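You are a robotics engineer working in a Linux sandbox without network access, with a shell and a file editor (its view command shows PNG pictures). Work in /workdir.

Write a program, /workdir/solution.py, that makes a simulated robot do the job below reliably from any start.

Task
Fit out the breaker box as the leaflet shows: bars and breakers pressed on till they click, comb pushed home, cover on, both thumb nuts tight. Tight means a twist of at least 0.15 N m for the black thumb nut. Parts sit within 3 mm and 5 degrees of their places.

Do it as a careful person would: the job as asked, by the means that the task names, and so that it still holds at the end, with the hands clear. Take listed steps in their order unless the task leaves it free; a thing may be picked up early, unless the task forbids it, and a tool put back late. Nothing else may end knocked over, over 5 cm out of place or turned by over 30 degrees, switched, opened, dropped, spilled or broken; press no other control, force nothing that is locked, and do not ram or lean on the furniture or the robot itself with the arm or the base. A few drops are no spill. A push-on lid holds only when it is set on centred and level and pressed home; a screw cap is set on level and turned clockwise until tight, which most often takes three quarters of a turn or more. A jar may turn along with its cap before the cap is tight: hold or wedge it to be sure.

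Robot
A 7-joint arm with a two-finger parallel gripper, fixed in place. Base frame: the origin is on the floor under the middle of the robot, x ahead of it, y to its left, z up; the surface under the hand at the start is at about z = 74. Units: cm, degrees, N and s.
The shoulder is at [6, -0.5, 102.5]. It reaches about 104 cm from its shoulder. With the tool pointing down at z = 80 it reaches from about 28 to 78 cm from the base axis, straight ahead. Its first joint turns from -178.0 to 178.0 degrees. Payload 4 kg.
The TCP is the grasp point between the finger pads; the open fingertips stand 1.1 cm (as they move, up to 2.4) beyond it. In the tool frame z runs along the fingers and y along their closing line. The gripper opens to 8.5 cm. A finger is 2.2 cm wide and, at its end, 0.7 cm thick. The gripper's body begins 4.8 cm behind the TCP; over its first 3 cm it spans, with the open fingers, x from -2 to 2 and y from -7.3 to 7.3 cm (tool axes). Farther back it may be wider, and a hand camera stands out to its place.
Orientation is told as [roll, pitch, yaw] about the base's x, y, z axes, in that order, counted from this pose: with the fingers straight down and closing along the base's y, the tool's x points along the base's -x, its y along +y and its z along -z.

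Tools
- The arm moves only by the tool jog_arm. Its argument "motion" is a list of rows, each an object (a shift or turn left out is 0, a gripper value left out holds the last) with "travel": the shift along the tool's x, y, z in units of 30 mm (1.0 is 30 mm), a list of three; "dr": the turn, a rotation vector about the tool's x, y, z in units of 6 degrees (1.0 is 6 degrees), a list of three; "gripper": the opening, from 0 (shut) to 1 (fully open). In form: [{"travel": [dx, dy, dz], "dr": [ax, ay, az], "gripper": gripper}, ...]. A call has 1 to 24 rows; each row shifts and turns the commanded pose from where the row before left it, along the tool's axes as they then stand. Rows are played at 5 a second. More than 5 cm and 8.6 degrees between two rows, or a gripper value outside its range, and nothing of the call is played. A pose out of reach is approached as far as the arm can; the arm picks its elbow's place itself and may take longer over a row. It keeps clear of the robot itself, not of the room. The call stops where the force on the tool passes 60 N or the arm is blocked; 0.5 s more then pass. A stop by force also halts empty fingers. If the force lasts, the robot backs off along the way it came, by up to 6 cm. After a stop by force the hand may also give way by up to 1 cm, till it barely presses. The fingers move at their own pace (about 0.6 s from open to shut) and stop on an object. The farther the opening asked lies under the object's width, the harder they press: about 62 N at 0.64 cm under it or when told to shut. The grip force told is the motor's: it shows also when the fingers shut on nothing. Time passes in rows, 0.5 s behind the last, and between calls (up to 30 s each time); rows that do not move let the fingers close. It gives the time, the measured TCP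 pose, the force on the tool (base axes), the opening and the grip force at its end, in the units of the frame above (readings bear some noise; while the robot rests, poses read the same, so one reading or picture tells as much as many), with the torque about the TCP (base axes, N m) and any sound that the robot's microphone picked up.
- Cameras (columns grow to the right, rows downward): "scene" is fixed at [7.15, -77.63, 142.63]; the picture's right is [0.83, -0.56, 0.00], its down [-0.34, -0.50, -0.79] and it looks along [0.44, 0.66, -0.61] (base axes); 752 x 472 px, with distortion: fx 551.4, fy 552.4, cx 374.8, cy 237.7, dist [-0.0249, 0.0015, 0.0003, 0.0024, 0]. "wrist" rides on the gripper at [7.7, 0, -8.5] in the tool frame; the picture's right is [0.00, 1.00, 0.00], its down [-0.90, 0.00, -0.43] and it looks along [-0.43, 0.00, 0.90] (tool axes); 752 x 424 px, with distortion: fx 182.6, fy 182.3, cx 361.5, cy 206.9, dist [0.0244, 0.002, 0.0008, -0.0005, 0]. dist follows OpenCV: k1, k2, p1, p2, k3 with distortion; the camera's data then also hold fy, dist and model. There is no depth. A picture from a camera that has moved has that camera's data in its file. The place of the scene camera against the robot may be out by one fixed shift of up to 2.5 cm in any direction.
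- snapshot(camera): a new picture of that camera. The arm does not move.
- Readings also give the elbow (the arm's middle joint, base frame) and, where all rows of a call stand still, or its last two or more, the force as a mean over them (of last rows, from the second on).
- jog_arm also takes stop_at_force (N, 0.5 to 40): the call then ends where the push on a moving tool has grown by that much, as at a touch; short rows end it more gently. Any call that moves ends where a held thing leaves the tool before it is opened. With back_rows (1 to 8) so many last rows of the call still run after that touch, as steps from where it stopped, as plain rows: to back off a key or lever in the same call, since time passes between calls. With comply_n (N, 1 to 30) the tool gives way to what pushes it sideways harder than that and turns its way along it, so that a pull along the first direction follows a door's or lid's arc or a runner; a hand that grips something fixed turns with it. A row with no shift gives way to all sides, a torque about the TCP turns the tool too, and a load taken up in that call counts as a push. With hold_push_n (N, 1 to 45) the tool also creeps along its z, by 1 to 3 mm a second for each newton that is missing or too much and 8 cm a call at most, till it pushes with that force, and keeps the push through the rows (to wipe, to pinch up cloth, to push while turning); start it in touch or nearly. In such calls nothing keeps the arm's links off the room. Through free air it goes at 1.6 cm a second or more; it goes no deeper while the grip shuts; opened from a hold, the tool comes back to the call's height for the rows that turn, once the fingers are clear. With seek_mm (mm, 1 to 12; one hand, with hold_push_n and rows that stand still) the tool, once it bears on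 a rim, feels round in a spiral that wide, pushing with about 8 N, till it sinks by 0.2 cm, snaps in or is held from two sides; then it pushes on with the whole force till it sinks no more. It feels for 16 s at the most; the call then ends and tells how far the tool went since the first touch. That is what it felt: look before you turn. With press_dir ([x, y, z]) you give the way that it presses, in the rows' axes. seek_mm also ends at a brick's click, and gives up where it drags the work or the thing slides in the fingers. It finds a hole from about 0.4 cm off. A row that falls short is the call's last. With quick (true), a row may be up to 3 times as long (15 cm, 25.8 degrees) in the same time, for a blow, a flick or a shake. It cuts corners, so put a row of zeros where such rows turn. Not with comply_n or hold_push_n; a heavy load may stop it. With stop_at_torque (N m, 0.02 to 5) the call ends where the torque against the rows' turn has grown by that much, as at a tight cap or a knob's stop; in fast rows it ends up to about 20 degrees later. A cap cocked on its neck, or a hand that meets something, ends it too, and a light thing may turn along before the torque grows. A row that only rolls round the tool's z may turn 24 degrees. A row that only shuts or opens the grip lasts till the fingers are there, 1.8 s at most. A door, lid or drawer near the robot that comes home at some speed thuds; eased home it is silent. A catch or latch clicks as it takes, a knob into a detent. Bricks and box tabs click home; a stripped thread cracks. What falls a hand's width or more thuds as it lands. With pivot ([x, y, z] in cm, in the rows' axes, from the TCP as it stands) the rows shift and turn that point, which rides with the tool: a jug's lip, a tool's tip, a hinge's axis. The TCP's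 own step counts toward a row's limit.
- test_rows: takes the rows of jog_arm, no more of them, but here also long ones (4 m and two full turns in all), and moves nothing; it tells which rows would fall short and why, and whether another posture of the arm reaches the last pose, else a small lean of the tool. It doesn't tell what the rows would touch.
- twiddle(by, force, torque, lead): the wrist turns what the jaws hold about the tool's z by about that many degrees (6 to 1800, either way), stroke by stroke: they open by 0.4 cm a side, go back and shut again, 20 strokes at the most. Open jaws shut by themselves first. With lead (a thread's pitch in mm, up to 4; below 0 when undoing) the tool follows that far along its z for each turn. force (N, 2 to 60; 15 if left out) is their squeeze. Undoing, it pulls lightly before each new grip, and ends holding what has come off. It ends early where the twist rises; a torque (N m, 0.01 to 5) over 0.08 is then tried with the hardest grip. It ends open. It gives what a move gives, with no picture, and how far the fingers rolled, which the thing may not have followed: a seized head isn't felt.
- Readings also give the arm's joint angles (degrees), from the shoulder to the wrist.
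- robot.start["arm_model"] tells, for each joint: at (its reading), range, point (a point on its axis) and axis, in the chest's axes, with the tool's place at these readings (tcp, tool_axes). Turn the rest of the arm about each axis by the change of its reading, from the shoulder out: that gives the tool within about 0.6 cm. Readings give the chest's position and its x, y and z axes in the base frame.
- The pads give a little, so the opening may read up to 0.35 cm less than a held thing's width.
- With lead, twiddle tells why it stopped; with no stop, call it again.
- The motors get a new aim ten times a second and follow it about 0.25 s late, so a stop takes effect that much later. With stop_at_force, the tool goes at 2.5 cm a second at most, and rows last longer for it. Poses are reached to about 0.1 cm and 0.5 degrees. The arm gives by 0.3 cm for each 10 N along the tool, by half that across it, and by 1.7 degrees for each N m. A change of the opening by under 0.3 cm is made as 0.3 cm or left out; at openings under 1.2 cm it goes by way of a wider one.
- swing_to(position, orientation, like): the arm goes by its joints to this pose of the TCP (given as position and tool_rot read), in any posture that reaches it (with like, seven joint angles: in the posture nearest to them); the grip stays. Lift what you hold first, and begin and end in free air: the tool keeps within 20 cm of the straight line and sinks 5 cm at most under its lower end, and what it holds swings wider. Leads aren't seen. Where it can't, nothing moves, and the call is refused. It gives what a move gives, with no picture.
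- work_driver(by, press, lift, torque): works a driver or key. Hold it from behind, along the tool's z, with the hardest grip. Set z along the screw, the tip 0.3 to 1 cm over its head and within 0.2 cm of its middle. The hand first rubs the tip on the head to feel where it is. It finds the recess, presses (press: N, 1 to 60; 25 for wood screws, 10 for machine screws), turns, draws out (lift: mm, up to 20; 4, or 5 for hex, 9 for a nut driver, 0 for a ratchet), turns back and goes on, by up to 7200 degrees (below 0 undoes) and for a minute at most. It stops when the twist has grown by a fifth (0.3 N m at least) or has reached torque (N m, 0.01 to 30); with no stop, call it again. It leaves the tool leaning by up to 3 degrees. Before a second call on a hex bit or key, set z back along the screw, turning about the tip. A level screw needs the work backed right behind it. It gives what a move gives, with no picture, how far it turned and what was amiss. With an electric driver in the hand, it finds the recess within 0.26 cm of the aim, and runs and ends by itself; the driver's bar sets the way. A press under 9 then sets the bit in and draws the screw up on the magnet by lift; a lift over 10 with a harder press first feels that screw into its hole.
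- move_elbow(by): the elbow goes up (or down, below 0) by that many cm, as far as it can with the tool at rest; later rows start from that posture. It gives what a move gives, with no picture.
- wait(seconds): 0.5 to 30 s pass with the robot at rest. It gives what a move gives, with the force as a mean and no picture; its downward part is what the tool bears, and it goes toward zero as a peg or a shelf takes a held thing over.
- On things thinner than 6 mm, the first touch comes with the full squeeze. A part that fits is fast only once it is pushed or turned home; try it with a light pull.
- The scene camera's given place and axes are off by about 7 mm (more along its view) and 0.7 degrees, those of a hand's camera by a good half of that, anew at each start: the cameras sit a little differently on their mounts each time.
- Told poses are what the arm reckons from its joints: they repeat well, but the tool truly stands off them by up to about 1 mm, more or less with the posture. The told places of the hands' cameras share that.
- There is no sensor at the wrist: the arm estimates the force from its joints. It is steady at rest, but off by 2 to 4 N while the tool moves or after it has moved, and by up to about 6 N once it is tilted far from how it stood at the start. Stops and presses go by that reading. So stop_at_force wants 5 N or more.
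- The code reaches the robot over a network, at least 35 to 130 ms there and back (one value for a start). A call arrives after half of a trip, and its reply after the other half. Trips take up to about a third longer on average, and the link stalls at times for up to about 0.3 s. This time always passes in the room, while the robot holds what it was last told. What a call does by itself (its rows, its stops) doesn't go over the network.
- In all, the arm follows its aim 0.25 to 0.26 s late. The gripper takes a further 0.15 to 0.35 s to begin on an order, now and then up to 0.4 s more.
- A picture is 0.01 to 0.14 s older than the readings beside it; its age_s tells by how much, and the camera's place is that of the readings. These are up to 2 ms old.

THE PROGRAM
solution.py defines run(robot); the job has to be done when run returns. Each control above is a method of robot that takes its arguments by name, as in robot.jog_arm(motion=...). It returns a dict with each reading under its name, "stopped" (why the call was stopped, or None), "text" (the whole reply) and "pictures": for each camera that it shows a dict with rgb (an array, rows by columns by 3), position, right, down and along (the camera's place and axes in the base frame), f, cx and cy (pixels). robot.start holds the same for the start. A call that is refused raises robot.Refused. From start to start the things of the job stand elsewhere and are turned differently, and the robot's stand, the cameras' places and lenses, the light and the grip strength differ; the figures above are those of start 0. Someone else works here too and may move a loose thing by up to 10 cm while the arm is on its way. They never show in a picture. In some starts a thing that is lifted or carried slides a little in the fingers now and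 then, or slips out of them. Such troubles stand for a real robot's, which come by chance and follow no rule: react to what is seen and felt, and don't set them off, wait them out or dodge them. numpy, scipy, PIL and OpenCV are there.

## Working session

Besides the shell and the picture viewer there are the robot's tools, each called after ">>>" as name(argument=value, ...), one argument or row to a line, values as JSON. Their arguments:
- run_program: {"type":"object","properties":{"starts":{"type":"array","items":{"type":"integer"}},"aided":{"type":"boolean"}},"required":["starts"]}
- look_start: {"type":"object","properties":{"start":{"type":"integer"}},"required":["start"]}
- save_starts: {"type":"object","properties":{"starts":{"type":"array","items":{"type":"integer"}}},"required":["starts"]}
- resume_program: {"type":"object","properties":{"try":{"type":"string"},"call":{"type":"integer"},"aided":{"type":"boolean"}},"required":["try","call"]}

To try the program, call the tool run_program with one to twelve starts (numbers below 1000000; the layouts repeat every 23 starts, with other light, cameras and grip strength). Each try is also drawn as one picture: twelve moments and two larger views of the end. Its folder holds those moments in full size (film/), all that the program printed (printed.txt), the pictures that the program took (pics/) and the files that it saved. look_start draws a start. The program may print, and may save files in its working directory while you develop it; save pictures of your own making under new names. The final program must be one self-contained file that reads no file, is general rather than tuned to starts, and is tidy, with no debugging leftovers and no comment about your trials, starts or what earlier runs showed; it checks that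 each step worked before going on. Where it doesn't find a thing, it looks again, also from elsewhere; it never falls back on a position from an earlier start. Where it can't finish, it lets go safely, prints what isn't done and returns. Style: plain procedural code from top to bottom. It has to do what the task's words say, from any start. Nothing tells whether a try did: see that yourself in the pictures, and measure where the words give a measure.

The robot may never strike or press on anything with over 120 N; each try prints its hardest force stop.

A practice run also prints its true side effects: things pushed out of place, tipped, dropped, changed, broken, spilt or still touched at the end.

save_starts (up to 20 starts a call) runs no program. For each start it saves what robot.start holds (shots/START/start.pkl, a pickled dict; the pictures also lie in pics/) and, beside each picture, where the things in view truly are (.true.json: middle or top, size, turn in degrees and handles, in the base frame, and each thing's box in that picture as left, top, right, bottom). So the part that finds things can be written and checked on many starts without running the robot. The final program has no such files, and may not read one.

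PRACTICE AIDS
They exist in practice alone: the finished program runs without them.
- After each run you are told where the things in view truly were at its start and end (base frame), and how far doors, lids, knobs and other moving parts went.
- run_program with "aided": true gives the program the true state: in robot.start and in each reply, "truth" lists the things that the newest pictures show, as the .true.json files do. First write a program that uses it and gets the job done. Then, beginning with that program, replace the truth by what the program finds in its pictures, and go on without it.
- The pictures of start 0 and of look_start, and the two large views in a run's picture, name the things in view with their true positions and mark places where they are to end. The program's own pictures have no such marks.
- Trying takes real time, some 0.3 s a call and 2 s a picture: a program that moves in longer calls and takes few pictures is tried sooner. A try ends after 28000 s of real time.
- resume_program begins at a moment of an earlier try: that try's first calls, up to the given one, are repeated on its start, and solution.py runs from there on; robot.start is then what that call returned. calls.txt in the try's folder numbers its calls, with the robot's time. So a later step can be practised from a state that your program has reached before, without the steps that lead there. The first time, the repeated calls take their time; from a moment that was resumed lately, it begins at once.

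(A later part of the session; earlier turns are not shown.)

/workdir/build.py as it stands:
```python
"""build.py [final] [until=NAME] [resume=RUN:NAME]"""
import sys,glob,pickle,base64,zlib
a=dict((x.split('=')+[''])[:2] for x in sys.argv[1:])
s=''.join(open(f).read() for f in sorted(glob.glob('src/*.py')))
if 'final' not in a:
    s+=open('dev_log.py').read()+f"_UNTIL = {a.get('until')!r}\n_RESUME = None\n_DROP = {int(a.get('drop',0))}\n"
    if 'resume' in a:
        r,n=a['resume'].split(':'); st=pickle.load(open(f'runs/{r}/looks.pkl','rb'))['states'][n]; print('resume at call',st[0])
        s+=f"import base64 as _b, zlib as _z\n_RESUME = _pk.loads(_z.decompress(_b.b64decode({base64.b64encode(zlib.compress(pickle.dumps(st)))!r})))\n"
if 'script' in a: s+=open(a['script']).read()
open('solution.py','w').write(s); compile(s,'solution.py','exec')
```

```bash
cd /workdir; ls; wc -l src/*.py final_040.py solution.py
```

```text
b1.py
b2.py
back.pkl
base_t.txt
base_tp.txt
base_tr.txt
bj.py
body.py
both.sh
both2.sh
build.py
c0.py
c1.py
c2.py
chk.py
crop.py
dd.py
dev_log.py
dev_survey.py
dr2.py
drops.py
dv.py
e1.py
ed.py
fake.py
feat0.pkl
feat1.pkl
final_040.py
g1.py
g2.py
g3.py
gfit.py
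gt.py
gt0.pkl
gt1.pkl
hid.py
jt.py
lk.py
m1.py
m2.py
m3.py
m4.py
m5.py
m6.py
m7.py
m8.py
m9.py
mf.py
mkback.py
mkdrops.py
mont.py
new_tp.txt
o0.txt
o1.txt
p1.py
picked0.pkl
picked1.pkl
pics
probe.py
rolls.sh
runs
sc1.py
sc2.py
shots
slips.py
solution.py
src
src_0029
src_0330
src_0720
src_1200
st.py
start0
sv.py
t.py
t2.py
t3.py
t4.py
t77.py
t77b.py
t81.py
t91.py
tab.py
tb.py
tc.py
tf.py
tf2.py
tf3.py
tf4.py
tp.py
tr.py
ts.py
v
vis0.py
x.py
xlib.py
z.py
    96 src/10_geom.py
   141 src/20_models.py
   184 src/30_vision.py
    82 src/32_fit.py
   178 src/34_find.py
   171 src/36_fallen.py
   190 src/40_arm.py
   126 src/50_look.py
   266 src/60_plan.py
   473 src/70_work.py
  1907 final_040.py
  2041 solution.py
  5855 total
```

```bash
cd /workdir; grep "PRINT\|Error" runs/041_*/log.txt | cut -c1-220; for d in runs/041_*; do echo $d $(wc -l < $d/calls.txt) $(tail -1 $d/calls.txt | cut -c1-60); done
```

```text
runs/041_start126/log.txt: 117   214 PRINT Trying again: it slipped out of the fingers
runs/041_start127/log.txt: 218   360 PRINT Trying again: it slipped out of the fingers
runs/041_start128/log.txt: 329   537 PRINT Trying again: it slipped out of the fingers
runs/041_start131/log.txt: 361   619 PRINT Trying again: it slipped out of the fingers
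runs/041_start131/log.txt: 439   764 PRINT Trying again: it slipped out of the fingers
runs/041_start131/log.txt: 545   962 PRINT Trying again: it slipped out of the fingers
runs/041_start122 497 497 1279.2 s jog_arm
runs/041_start123 498 498 1192.2 s jog_arm
runs/041_start124 482 482 1155.5 s jog_arm
runs/041_start125 506 506 1212.3 s jog_arm
runs/041_start126 557 557 1345.3 s jog_arm
runs/041_start127 483 483 1167.5 s jog_arm
runs/041_start128 547 547 1271.4 s jog_arm
runs/041_start129 513 513 1237.9 s jog_arm
runs/041_start130 497 497 1173.4 s jog_arm
runs/041_start131 687 687 1564.7 s jog_arm
runs/041_start132 507 507 1185.3 s jog_arm
runs/041_start139 523 523 1246.8 s jog_arm
```

```bash
cd /workdir; cat src/70_work.py
```

```text
# ---------------------------------------------------------------- taking and setting down

def approach(step):
    """Looks at a thing from close by and comes over it as planned; False if the plan no longer suits its place."""
    name, poses = step['name'], world['poses']
    planned = poses[name]
    tool = planned @ step['pick']
    lean = unit(np.cross(-Z, tool[:3, 2])) * min(tilt_of(tool), 20)
    outlook = tool_pose(tool[:3, 3], roll_of(tool), lean)
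    set_fingers(step['width'] + 1.2)
    travel(in_the_clear(outlook @ frame((tool[2, 3] - TRAVEL_Z - 2) * Z), bulk()))
    if not look(name) or not alike(planned, poses[name], 0.6, 6):
        return False
    travel(above(shifted(poses[name] @ step['pick'], 2.4 * way_out(tool)), bulk()))
    return True


def grip(step):
    """Grips a thing as planned; False if the plan no longer suits its place."""
    if not approach(step):
        return False
    name, poses = step['name'], world['poses']
    tool = poses[name] @ step['pick']
    if lower(tool, way=way_out(tool)) < 0.3:
        set_fingers(0)
        if abs(world['width'] - step['width']) < 0.4:
            sunk = step['tool'][:3, :3].T @ poses[name][2, :3] * (world['tcp'][2, 3] - tool[2, 3])
            world['in hand'] = inverse(step['tool'] @ frame(sunk * [1, 0, 1]))
            world['held'], world['held width'] = name, world['width']
            return True
    if name == 'cover' and world['width'] < 0.5:
        poses[name] = poses[name] @ frame(rotation=turn(Z, 180))
    else:
        world['lost'].append(name)
        world['missed'].append(step['pick'])
    set_fingers(step['width'] + 1.2)
    raise Setback('the fingers missed the ' + name)


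def release(spare):
    """Opens the fingers by this much and lifts them clear."""
    set_fingers(world['held width'] + spare)
    rise()


def put_down(place):
    """Sets the held thing down on the table at a pose."""
    name = world['held']
    travel(above(place @ inverse(world['in hand']), bulk()))
    if not look():
        raise Setback('a thing has moved')
    if lower(shifted(place, -0.1 * Z) @ inverse(world['in hand']), 5) > 1.25:
        world['blocked'].append(middle_of(name, place))
        raise Setback('the place for the ' + name + ' was not free')
    release(1.2)
    world['poses'][name], world['doubts'][name] = place, 0


def put_aside():
    """Sets what the hand holds down on a free piece of the table."""
    name, hold = world['held'], {'tool': inverse(world['in hand']), 'width': world['held width']}
    world['plans'] += 1
    maps = height_maps(name)
    as_it_is = laid_flat(name, world['poses'][name])[:3, :3]
    usual = any(rest[2] @ as_it_is[2] > 0.9 for rest in RESTS[name])
    places = free_places(name, RESTS[name] + [as_it_is] * (not usual), maps)
    tools = places @ hold['tool']
    costs = hold_costs(tools[:, None], [hold], maps, collision=50)[:, 0]
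    costs += edge_costs(places) + 0.05 * np.linalg.norm(tools[:, :2, 3] - world['tcp'][:2, 3], axis=1)
    for row in np.argsort(costs)[:15]:
        if np.isfinite(costs[row]) and within_reach(tools[row]):
            return put_down(places[row])
    raise Stuck('no room to set the ' + name + ' down')


def roll_comb(step):
    """Rolls a toppled comb over one of its edges with the fingertips."""
    if not approach(step):
        return
    pose, (lying, point, edge, degrees) = world['poses']['comb'], step['roll']
    pose = resting('comb', turn(Z, heading(pose[:3, 0])) @ turn(X, lying), *middle_of('comb', pose)[:2])
    tool = pose @ step['tool']
    rolled = [pose @ frame(edge, turn(X, -share * degrees)) @ inverse(frame(edge)) for share in np.linspace(0, 1, 11)]
    path = [shifted(tool, apply(each, point) - apply(pose, point) - 0.15 * Z) for each in rolled[:8]]
    if lower(shifted(tool, 0.35 * Z)) < 0.3:
        ahead = unit((rolled[-1] - pose)[:3, 3] * [1, 1, 0])
        move(path + [shifted(path[-1], 0.8 * ahead + 0.4 * Z)], step=0.15)
    rise()
    world['lost'].append('comb')


def push_free(name):
    """Pushes a thing that can't be gripped where it lies."""
    world['pushes'] += 1
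    if world['pushes'] > 5:
        raise Stuck('no way to take the ' + name)
    start, end = plan_push(name)
    set_fingers(0)
    travel(above(start, bulk()))
    if lower(start) < 0.3:
        move([end], step=0.2, stop_at_force=8)
    rise()
    world['lost'].append(name)


def base_shift():
    """How far the base has to come toward the robot for the upright hand to reach all the seats."""
    points = apply(world['poses']['base'], [(x, y, 12) for x, y, _ in SEATS.values()])
    pulls = np.arange(0, 14, 0.25)
    spare = np.array([spare_reach(np.array([tool_pose(point - pull * X) for point in points])).min() for pull in pulls])
    return 0 if spare[0] > 1.3 else pulls[np.minimum(spare, 2).argmax()]


def pull_base(distance):
    """Slides the base toward the robot by its rail or, first, takes a thing out of its way."""
    poses = world['poses']
    for name in [name for name in poses if name != 'base']:
        points = apply(poses[name], surface(MODELS[name], 1))[:, None] + np.linspace(0, distance + 0.4, 15)[:, None] * X
        if (np.abs(apply(inverse(poses['base']), points)[..., :2]) < (11.3, 8.3)).all(-1).any():
            step = plan(name, away_from='base')
            if not step:
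                raise Stuck('the base is out of reach and the ' + name + ' is in its way')
            if grip(step):
                put_down(step['place'])
            return
    holds = grasps('base')
    tools = np.array([[shifted(poses['base'], -pull * X) @ hold['tool'] for hold in holds] for pull in (0, distance)])
    hold = holds[hold_costs(tools, holds, height_maps('base'), collision=50).sum(0).argmin()]
    if grip(dict(hold, name='base', pick=hold['tool'])):
        move([shifted(world['aim'], -distance * X)], stop_at_force=25)
        pose = poses['base']
        release(1.2)
        poses['base'] = resting('base', turn(Z, heading(pose[:3, 0])), *pose[:2, 3])


# ---------------------------------------------------------------- mounting

def seat_tool(seat, offset):
    """The tool's pose that has the held part at an offset, in the base's axes, from its seat."""
    return world['poses']['base'] @ shifted(seat, offset) @ inverse(world['in hand'])


def line_up(seat, offset):
    """Brings the held part to an offset from its seat, looking at it and the base from above and from there."""
    for _ in range(4):
        travel(above(seat_tool(seat, offset), bulk()))
        if look('base'):
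            move([above(seat_tool(seat, offset), bulk())])
            if lower(seat_tool(seat, offset)) > 0.4:
                raise Setback('something stands over the seat')
            if look('base'):
                move([seat_tool(seat, offset)])
                return
    raise Setback('the base keeps moving')


def rub(offsets):
    """Moves the tool by small offsets along the base's x and y and back, as it presses down lightly."""
    axes, start = world['poses']['base'][:3, :2], shifted(world['aim'], -0.25 * Z)
    move([start] + [shifted(start, axes @ offset) for offset in offsets] + [start], step=0.1)


def clicks():
    """How many parts have been heard to click home, less those heard to come out again."""
    return world['sounds'].count('snap') - world['sounds'].count('pop')


def press_till_click(wanted):
    """Presses down by steps; a part that goes down without a click is then slid a little along its seat."""
    for goal in (18, 30, 40, 47, 52, 54):
        if clicks() < wanted and world['force'][2] < goal - 2:
            move([shifted(world['aim'], (world['force'][2] - goal) / 23 * Z)], step=0.25)
    move([shifted(world['aim'], max(world['force'][2] - 4, 0) / 23 * Z)], step=0.5)
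    eased = world['aim']
    for slide in (0, -0.15, 0.15):
        if clicks() < wanted:
            move([shifted(eased, slide * world['poses']['base'][:3, 0])], step=0.1)
    return clicks() >= wanted


def press_on(name, seat):
    """Presses a bar or a breaker on till it clicks. A breaker goes down clear of its neighbour and of the shelf."""
    bar = 'bar' in name
    if bar:
        lead_in, misses = (0, 0, 1.5), [(0, 0, 0), (0.25, 0, 0), (-0.25, 0, 0)]
    else:
        lead_in, misses = (0.35, 0.15, 1.7), [(0.05, 0, 0), (0.1, 0.12, 0), (0.1, -0.12, 0), (0.25, 0.2, 0)]
    wanted = clicks() + 1
    line_up(seat, lead_in)
    for miss in np.array(misses):
        move([seat_tool(seat, lead_in + miss)], step=0.5)
        if bar or lower(seat_tool(seat, lead_in + miss - 0.85 * Z)) < 0.2:
            move([seat_tool(seat, miss + 0.75 * Z)], step=0.2)
            if lower(seat_tool(seat, miss - 0.4 * Z), 6) < 0.85:
                if bar:
                    rub([(0.15, 0), (-0.15, 0)])
                if press_till_click(wanted):
                    return release(0.7)
        move([shifted(world['aim'], Z)], step=0.5)
    raise Setback('the ' + name + ' did not click')


def set_comb(seat):
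    """Sets the comb on its shelf, in front of the breakers."""
    line_up(seat, (0, -1.65, 0.9))
    if lower(seat_tool(seat, (0, -1.65, -0.3)), 5) > 1.1:
        raise Setback('the comb did not reach its shelf')
    release(0.7)
    world['poses']['comb'] = world['poses']['base'] @ shifted(seat, -1.65 * Y)


def push_comb():
    """Pushes the comb home with the fingers' sides or, for lack of room, a finger's back."""
    poses, seat = world['poses'], frame(SEATS['comb'])
    holds = [{'tool': frame([1.85, -7.35 - face, 2.3 + fingertip(width)], turn(Z, yaw) @ DOWN),
              'width': width, 'face': face}
             for yaw, width, face in ((90, 4, 1.1), (270, 4, 1.1), (0, 0, 0.95), (180, 0, 0.95))]
    tools = np.array([[poses['base'] @ hold['tool'] for hold in holds]])
    hold = holds[(hold_costs(tools, holds, height_maps('comb'), collision=30)[0] + [0, 0, 12, 12]).argmin()]
    set_fingers(hold['width'])
    off = np.eye(4)
    for force, allowed in ((9, 0.16), (12, 0.2), (16, 0.25), (19, 0.3)):
        start = poses['base'] @ hold['tool']
        travel(above(start, bulk()))
        if lower(start) < 0.3:
            move([poses['base'] @ shifted(hold['tool'], 2.7 * Y)], step=0.2, stop_at_force=force)
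            front = apply(inverse(poses['base']), world['tcp'][:3, 3])[1] + hold['face']
            poses['comb'] = poses['base'] @ shifted(seat, min(front + 0.64 - seat[1, 3], 0) * Y)
            if abs(off[0, 3]) > 0.1:
                move([shifted(world['aim'], poses['base'][:3, :2] @ way) for way in ((0, 0.1), (-off[0, 3], 0.1))])
            move([shifted(world['aim'], -poses['base'][:3, 1])], step=1)
        rise()
        if not look('base', 'comb'):
            break
        off = inverse(poses['base'] @ seat) @ poses['comb']
        if abs(off[0, 3]) < allowed and off[1, 3] > -allowed and abs(heading(off[:3, 0])) < 2:
            return
    if off[1, 3] < -0.5:                    # its teeth miss their slots when it lies upside down
        poses['comb'] = poses['comb'] @ UPSIDE_DOWN
    raise Setback('the comb did not go home')


def cover_height(x, y):
    """Touches the cover's top with the shut fingers; returns how far it is over its seat there."""
    yaw = heading((inverse(world['poses']['base']) @ world['aim'] @ frame(rotation=DOWN))[:3, 0])
    tool = world['poses']['base'] @ frame([x, y, 5.5 + fingertip(0)], turn(Z, yaw) @ DOWN)
    travel(above(tool, bulk()))
    return lower(tool, 6) - 0.3


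def set_cover(seat):
    """Lets the cover down over the breakers and studs."""
    line_up(seat, (0, 0, 2.9))
    for x, y in ((0, 0), (0, -0.12), (0, 0.12), (0.2, 0), (-0.2, 0),
                 (0.2, -0.2), (-0.2, -0.2), (0.2, 0.2), (-0.2, 0.2)):
        move([seat_tool(seat, (x, y, 2.5))], step=0.5)
        if lower(seat_tool(seat, (x, y, 0.45)), 6) < 0.3:
            break
        move([shifted(world['aim'], Z)], step=0.5)
    else:
        raise Setback('the cover did not go over the studs')
    release(0.4)
    world['poses']['cover'] = world['poses']['base'] @ seat


def rub_cover():
    """Rubs the cover home where it stands proud."""
    set_fingers(0)
    for wide in (0.2, 0.3, 0.4):
        proud = False
        for y in (-5.5, 6.3):
            if cover_height(0, y) > 0.1:
                proud = True
                rub([(0, -wide), (wide, 0), (0, wide), (-wide, 0)])
            rise()
        if not proud:
            return
    print('The cover may stand a little proud.')


def nut_tool(name, roll=0.0):
    """The tool's pose round a nut that is on its stud."""
    x, y, _ = world['nuts'][name]
    return tool_pose(apply(world['poses']['base'], [x, y, 6.4 + fingertip(2.48)]), roll)


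def tighten(name, resisted=0):
    """Turns the nut between the fingers till it has resisted twice running."""
    for _ in range(10):
        set_fingers(3.7)
        move([nut_tool(name, roll_of(world['aim']))], step=0.5)
        reply = world['robot'].twiddle(by=1080, lead=1, torque=0.3)
        take_readings(reply)
        world['aim'] = world['tcp']
        resisted = resisted + 1 if 'torque asked for' in str(reply['stopped']) else 0
        if resisted == 2 or 'nothing' in str(reply['stopped']):
            break
    set_fingers(3.7)
    rise()
    if resisted < 2:
        raise Stuck('the ' + name + ' does not get tight')


def set_nut(name, seat):
    """Lets a thumb nut down over its stud, feeling round for it where needed."""
    line_up(seat, (0, 0, 2.6))
    for x, y in ((0, 0), (0.15, 0.15), (-0.15, -0.15), (0.15, -0.15), (-0.15, 0.15)):
        move([seat_tool(seat, (x, y, 2.6))], step=0.5)
        goal = seat_tool(seat, (x, y, 0.3))
        if lower(goal, 5) > 1.05 and lower(goal, 7) > 1.05:
            move([world['aim']], hold_push_n=8, seek_mm=5)
            world['aim'] = world['tcp']
        if world['tcp'][2, 3] < goal[2, 3] + 1.05:
            break
        move([shifted(world['aim'], 0.5 * Z)], step=0.5)
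    else:
        raise Setback('the ' + name + ' did not go on its stud')


def come_over_nut(name):
    """Brings the open fingers down round a nut that is on its stud."""
    for _ in range(3):
        set_fingers(3.7)
        travel(above(nut_tool(name), bulk()))
        if look('base') and lower(nut_tool(name)) < 0.3:
            return
    raise Stuck('the ' + name + ' is not on its stud as it should be')


def screw_down(name):
    """Turns a nut that is on its stud, in the fingers or not, till it is tight."""
    world['nuts'][name] = apply(inverse(world['poses']['base']), world['poses'][name][:3, 3])
    if not world['held']:
        world['nuts'][name] = SEATS[name]
        come_over_nut(name)
    tighten(name)


def check_nut(name):
    """Tries a nut again, since the cover may have settled under the other one."""
    come_over_nut(name)
    tighten(name, 1)


def lies_at_seat(name):
    """Whether the comb, the cover or a nut has dropped just where it was to be let down."""
    pose = inverse(world['poses']['base']) @ world['poses'][name]
    x, y, z = middle_of(name, pose) - middle_of(name, frame(SEATS[name]))
    yaw = wrap(2 * heading(pose[:3, 0])) / 2
    if name == 'comb':
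        return abs(x) < 0.6 and -2.6 < y < 0.4 and abs(z) < 0.4 and abs(yaw) < 12
    if name == 'cover':
        return np.hypot(x, y) < 0.7 and z < 1.1 and abs(heading(pose[:3, 0])) < 5
    return 'nut' in name and np.hypot(x, y) < 0.45 and z < 1.7


def set_on_seat(name, seat):
    if name == 'comb':
        set_comb(seat)
    elif name == 'cover':
        set_cover(seat)
    elif 'nut' in name:
        set_nut(name, seat)
    else:
        press_on(name, seat)


def fasten(name):
    """Does what is left to do for a part that has been set on its seat."""
    if name == 'comb':
        push_comb()
    elif name == 'cover':
        rub_cover()
    elif 'nut' in name:
        screw_down(name)


def bring(name):
    """Makes the next move in bringing a part to its seat; True once it is there."""
    if len(SOLIDS['base']) == len(MODELS['base']) and base_shift():
        pull_base(base_shift())
        return False
    step = plan_with_room(name)
    if not step:
        push_free(name)
    elif 'roll' in step:
        roll_comb(step)
    elif grip(step):
        if step['seat'] is not None:
            set_on_seat(name, step['seat'])
            return True
        put_down(step['place'])
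    return False


def fit_part(name):
    """Takes a part, by way of the table where it must be turned or taken anew, and mounts it."""
    world['part'], world['pushes'], arrivals = name, 0, 0
    for _ in range(16):
        try:
            rise()
            search()
            if world['held']:
                put_aside()
            if (arrivals < 2 and lies_at_seat(name)) or bring(name):
                arrivals += 1
                fasten(name)
                SOLIDS['base'] = np.vstack([SOLIDS['base'], MODELS[name] + np.r_[np.repeat(SEATS[name], 2), 0, 0]])
                del world['poses'][name]
                return
        except Setback as setback:
            print('Trying again:', setback)
    raise Stuck('too many setbacks with the ' + name)


# ---------------------------------------------------------------- the job

def start_up(robot):
    SOLIDS.update(MODELS)
    joints = np.array(robot.start['arm_model']['point'] + [robot.start['arm_model']['tcp']])
    world.clear()
    world.update({
        'robot': robot,
        'links': np.linalg.norm(np.diff(joints[1::2], axis=0), axis=1),
        'shoulder': np.array([joints[0, 0], 0, robot.start['chest position'][2] + joints[1, 2]]),
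        'mount': np.eye(4),                 # the hand camera's true pose against its told one
        'table colour': np.full(3, 130.0),
        'front': 36, 'foot': 84,            # the x of the table's edge and of the stands: wide bounds till measured
        'middle stand': 0,                  # the y of the stand behind the base
        'poses': {},                        # of the base and of the parts that are still loose
        'lost': [],                         # the things to search for
        'doubts': {},                       # how often each thing has failed to show where it should be
        'missed': [],                       # the grasps that came to nothing
        'blocked': [],                      # the places that turned out not to be free
        'nuts': {},                         # where the nuts are on their studs
        'part': None, 'held': None, 'sounds': '', 'plans': 0})
    take_readings(robot.start)
    world['aim'] = world['tcp']


def let_go():
    """Leaves the hand empty and clear of the things."""
    world['lost'].clear()
    if world['held']:
        try:
            rise()
            put_aside()
        except (Stuck, Setback):
            move([shifted(world['aim'], max(world['front'] + 8 - world['aim'][0, 3], 0) * X)])
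            move([shifted(world['aim'], (TABLE_Z + 1.5 - world['aim'][2, 3]) * Z)], stop_at_force=6)
            release(0.7)
    travel(in_the_clear(tool_pose(world['tcp'][:3, 3] * [1, 1, 0] + (TABLE_Z + 25) * Z), bulk()))


def run(robot):
    """Mounts the parts in the leaflet's order."""
    start_up(robot)
    to_do = list(SEATS)
    try:
        survey()
        while to_do:
            fit_part(to_do[0])
            del to_do[0]
        check_nut('first nut')
    except (Stuck, Setback, robot.Refused) as reason:
        print('Stopped:', reason)
        print('Not done:', ', '.join(to_do) or 'the second tightening of the first nut')
    try:
        let_go()
    except (Stuck, Setback, robot.Refused) as reason:
        print('The hand is not clear:', reason)
```

```bash
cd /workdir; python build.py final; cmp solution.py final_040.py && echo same
```

```text
same
```

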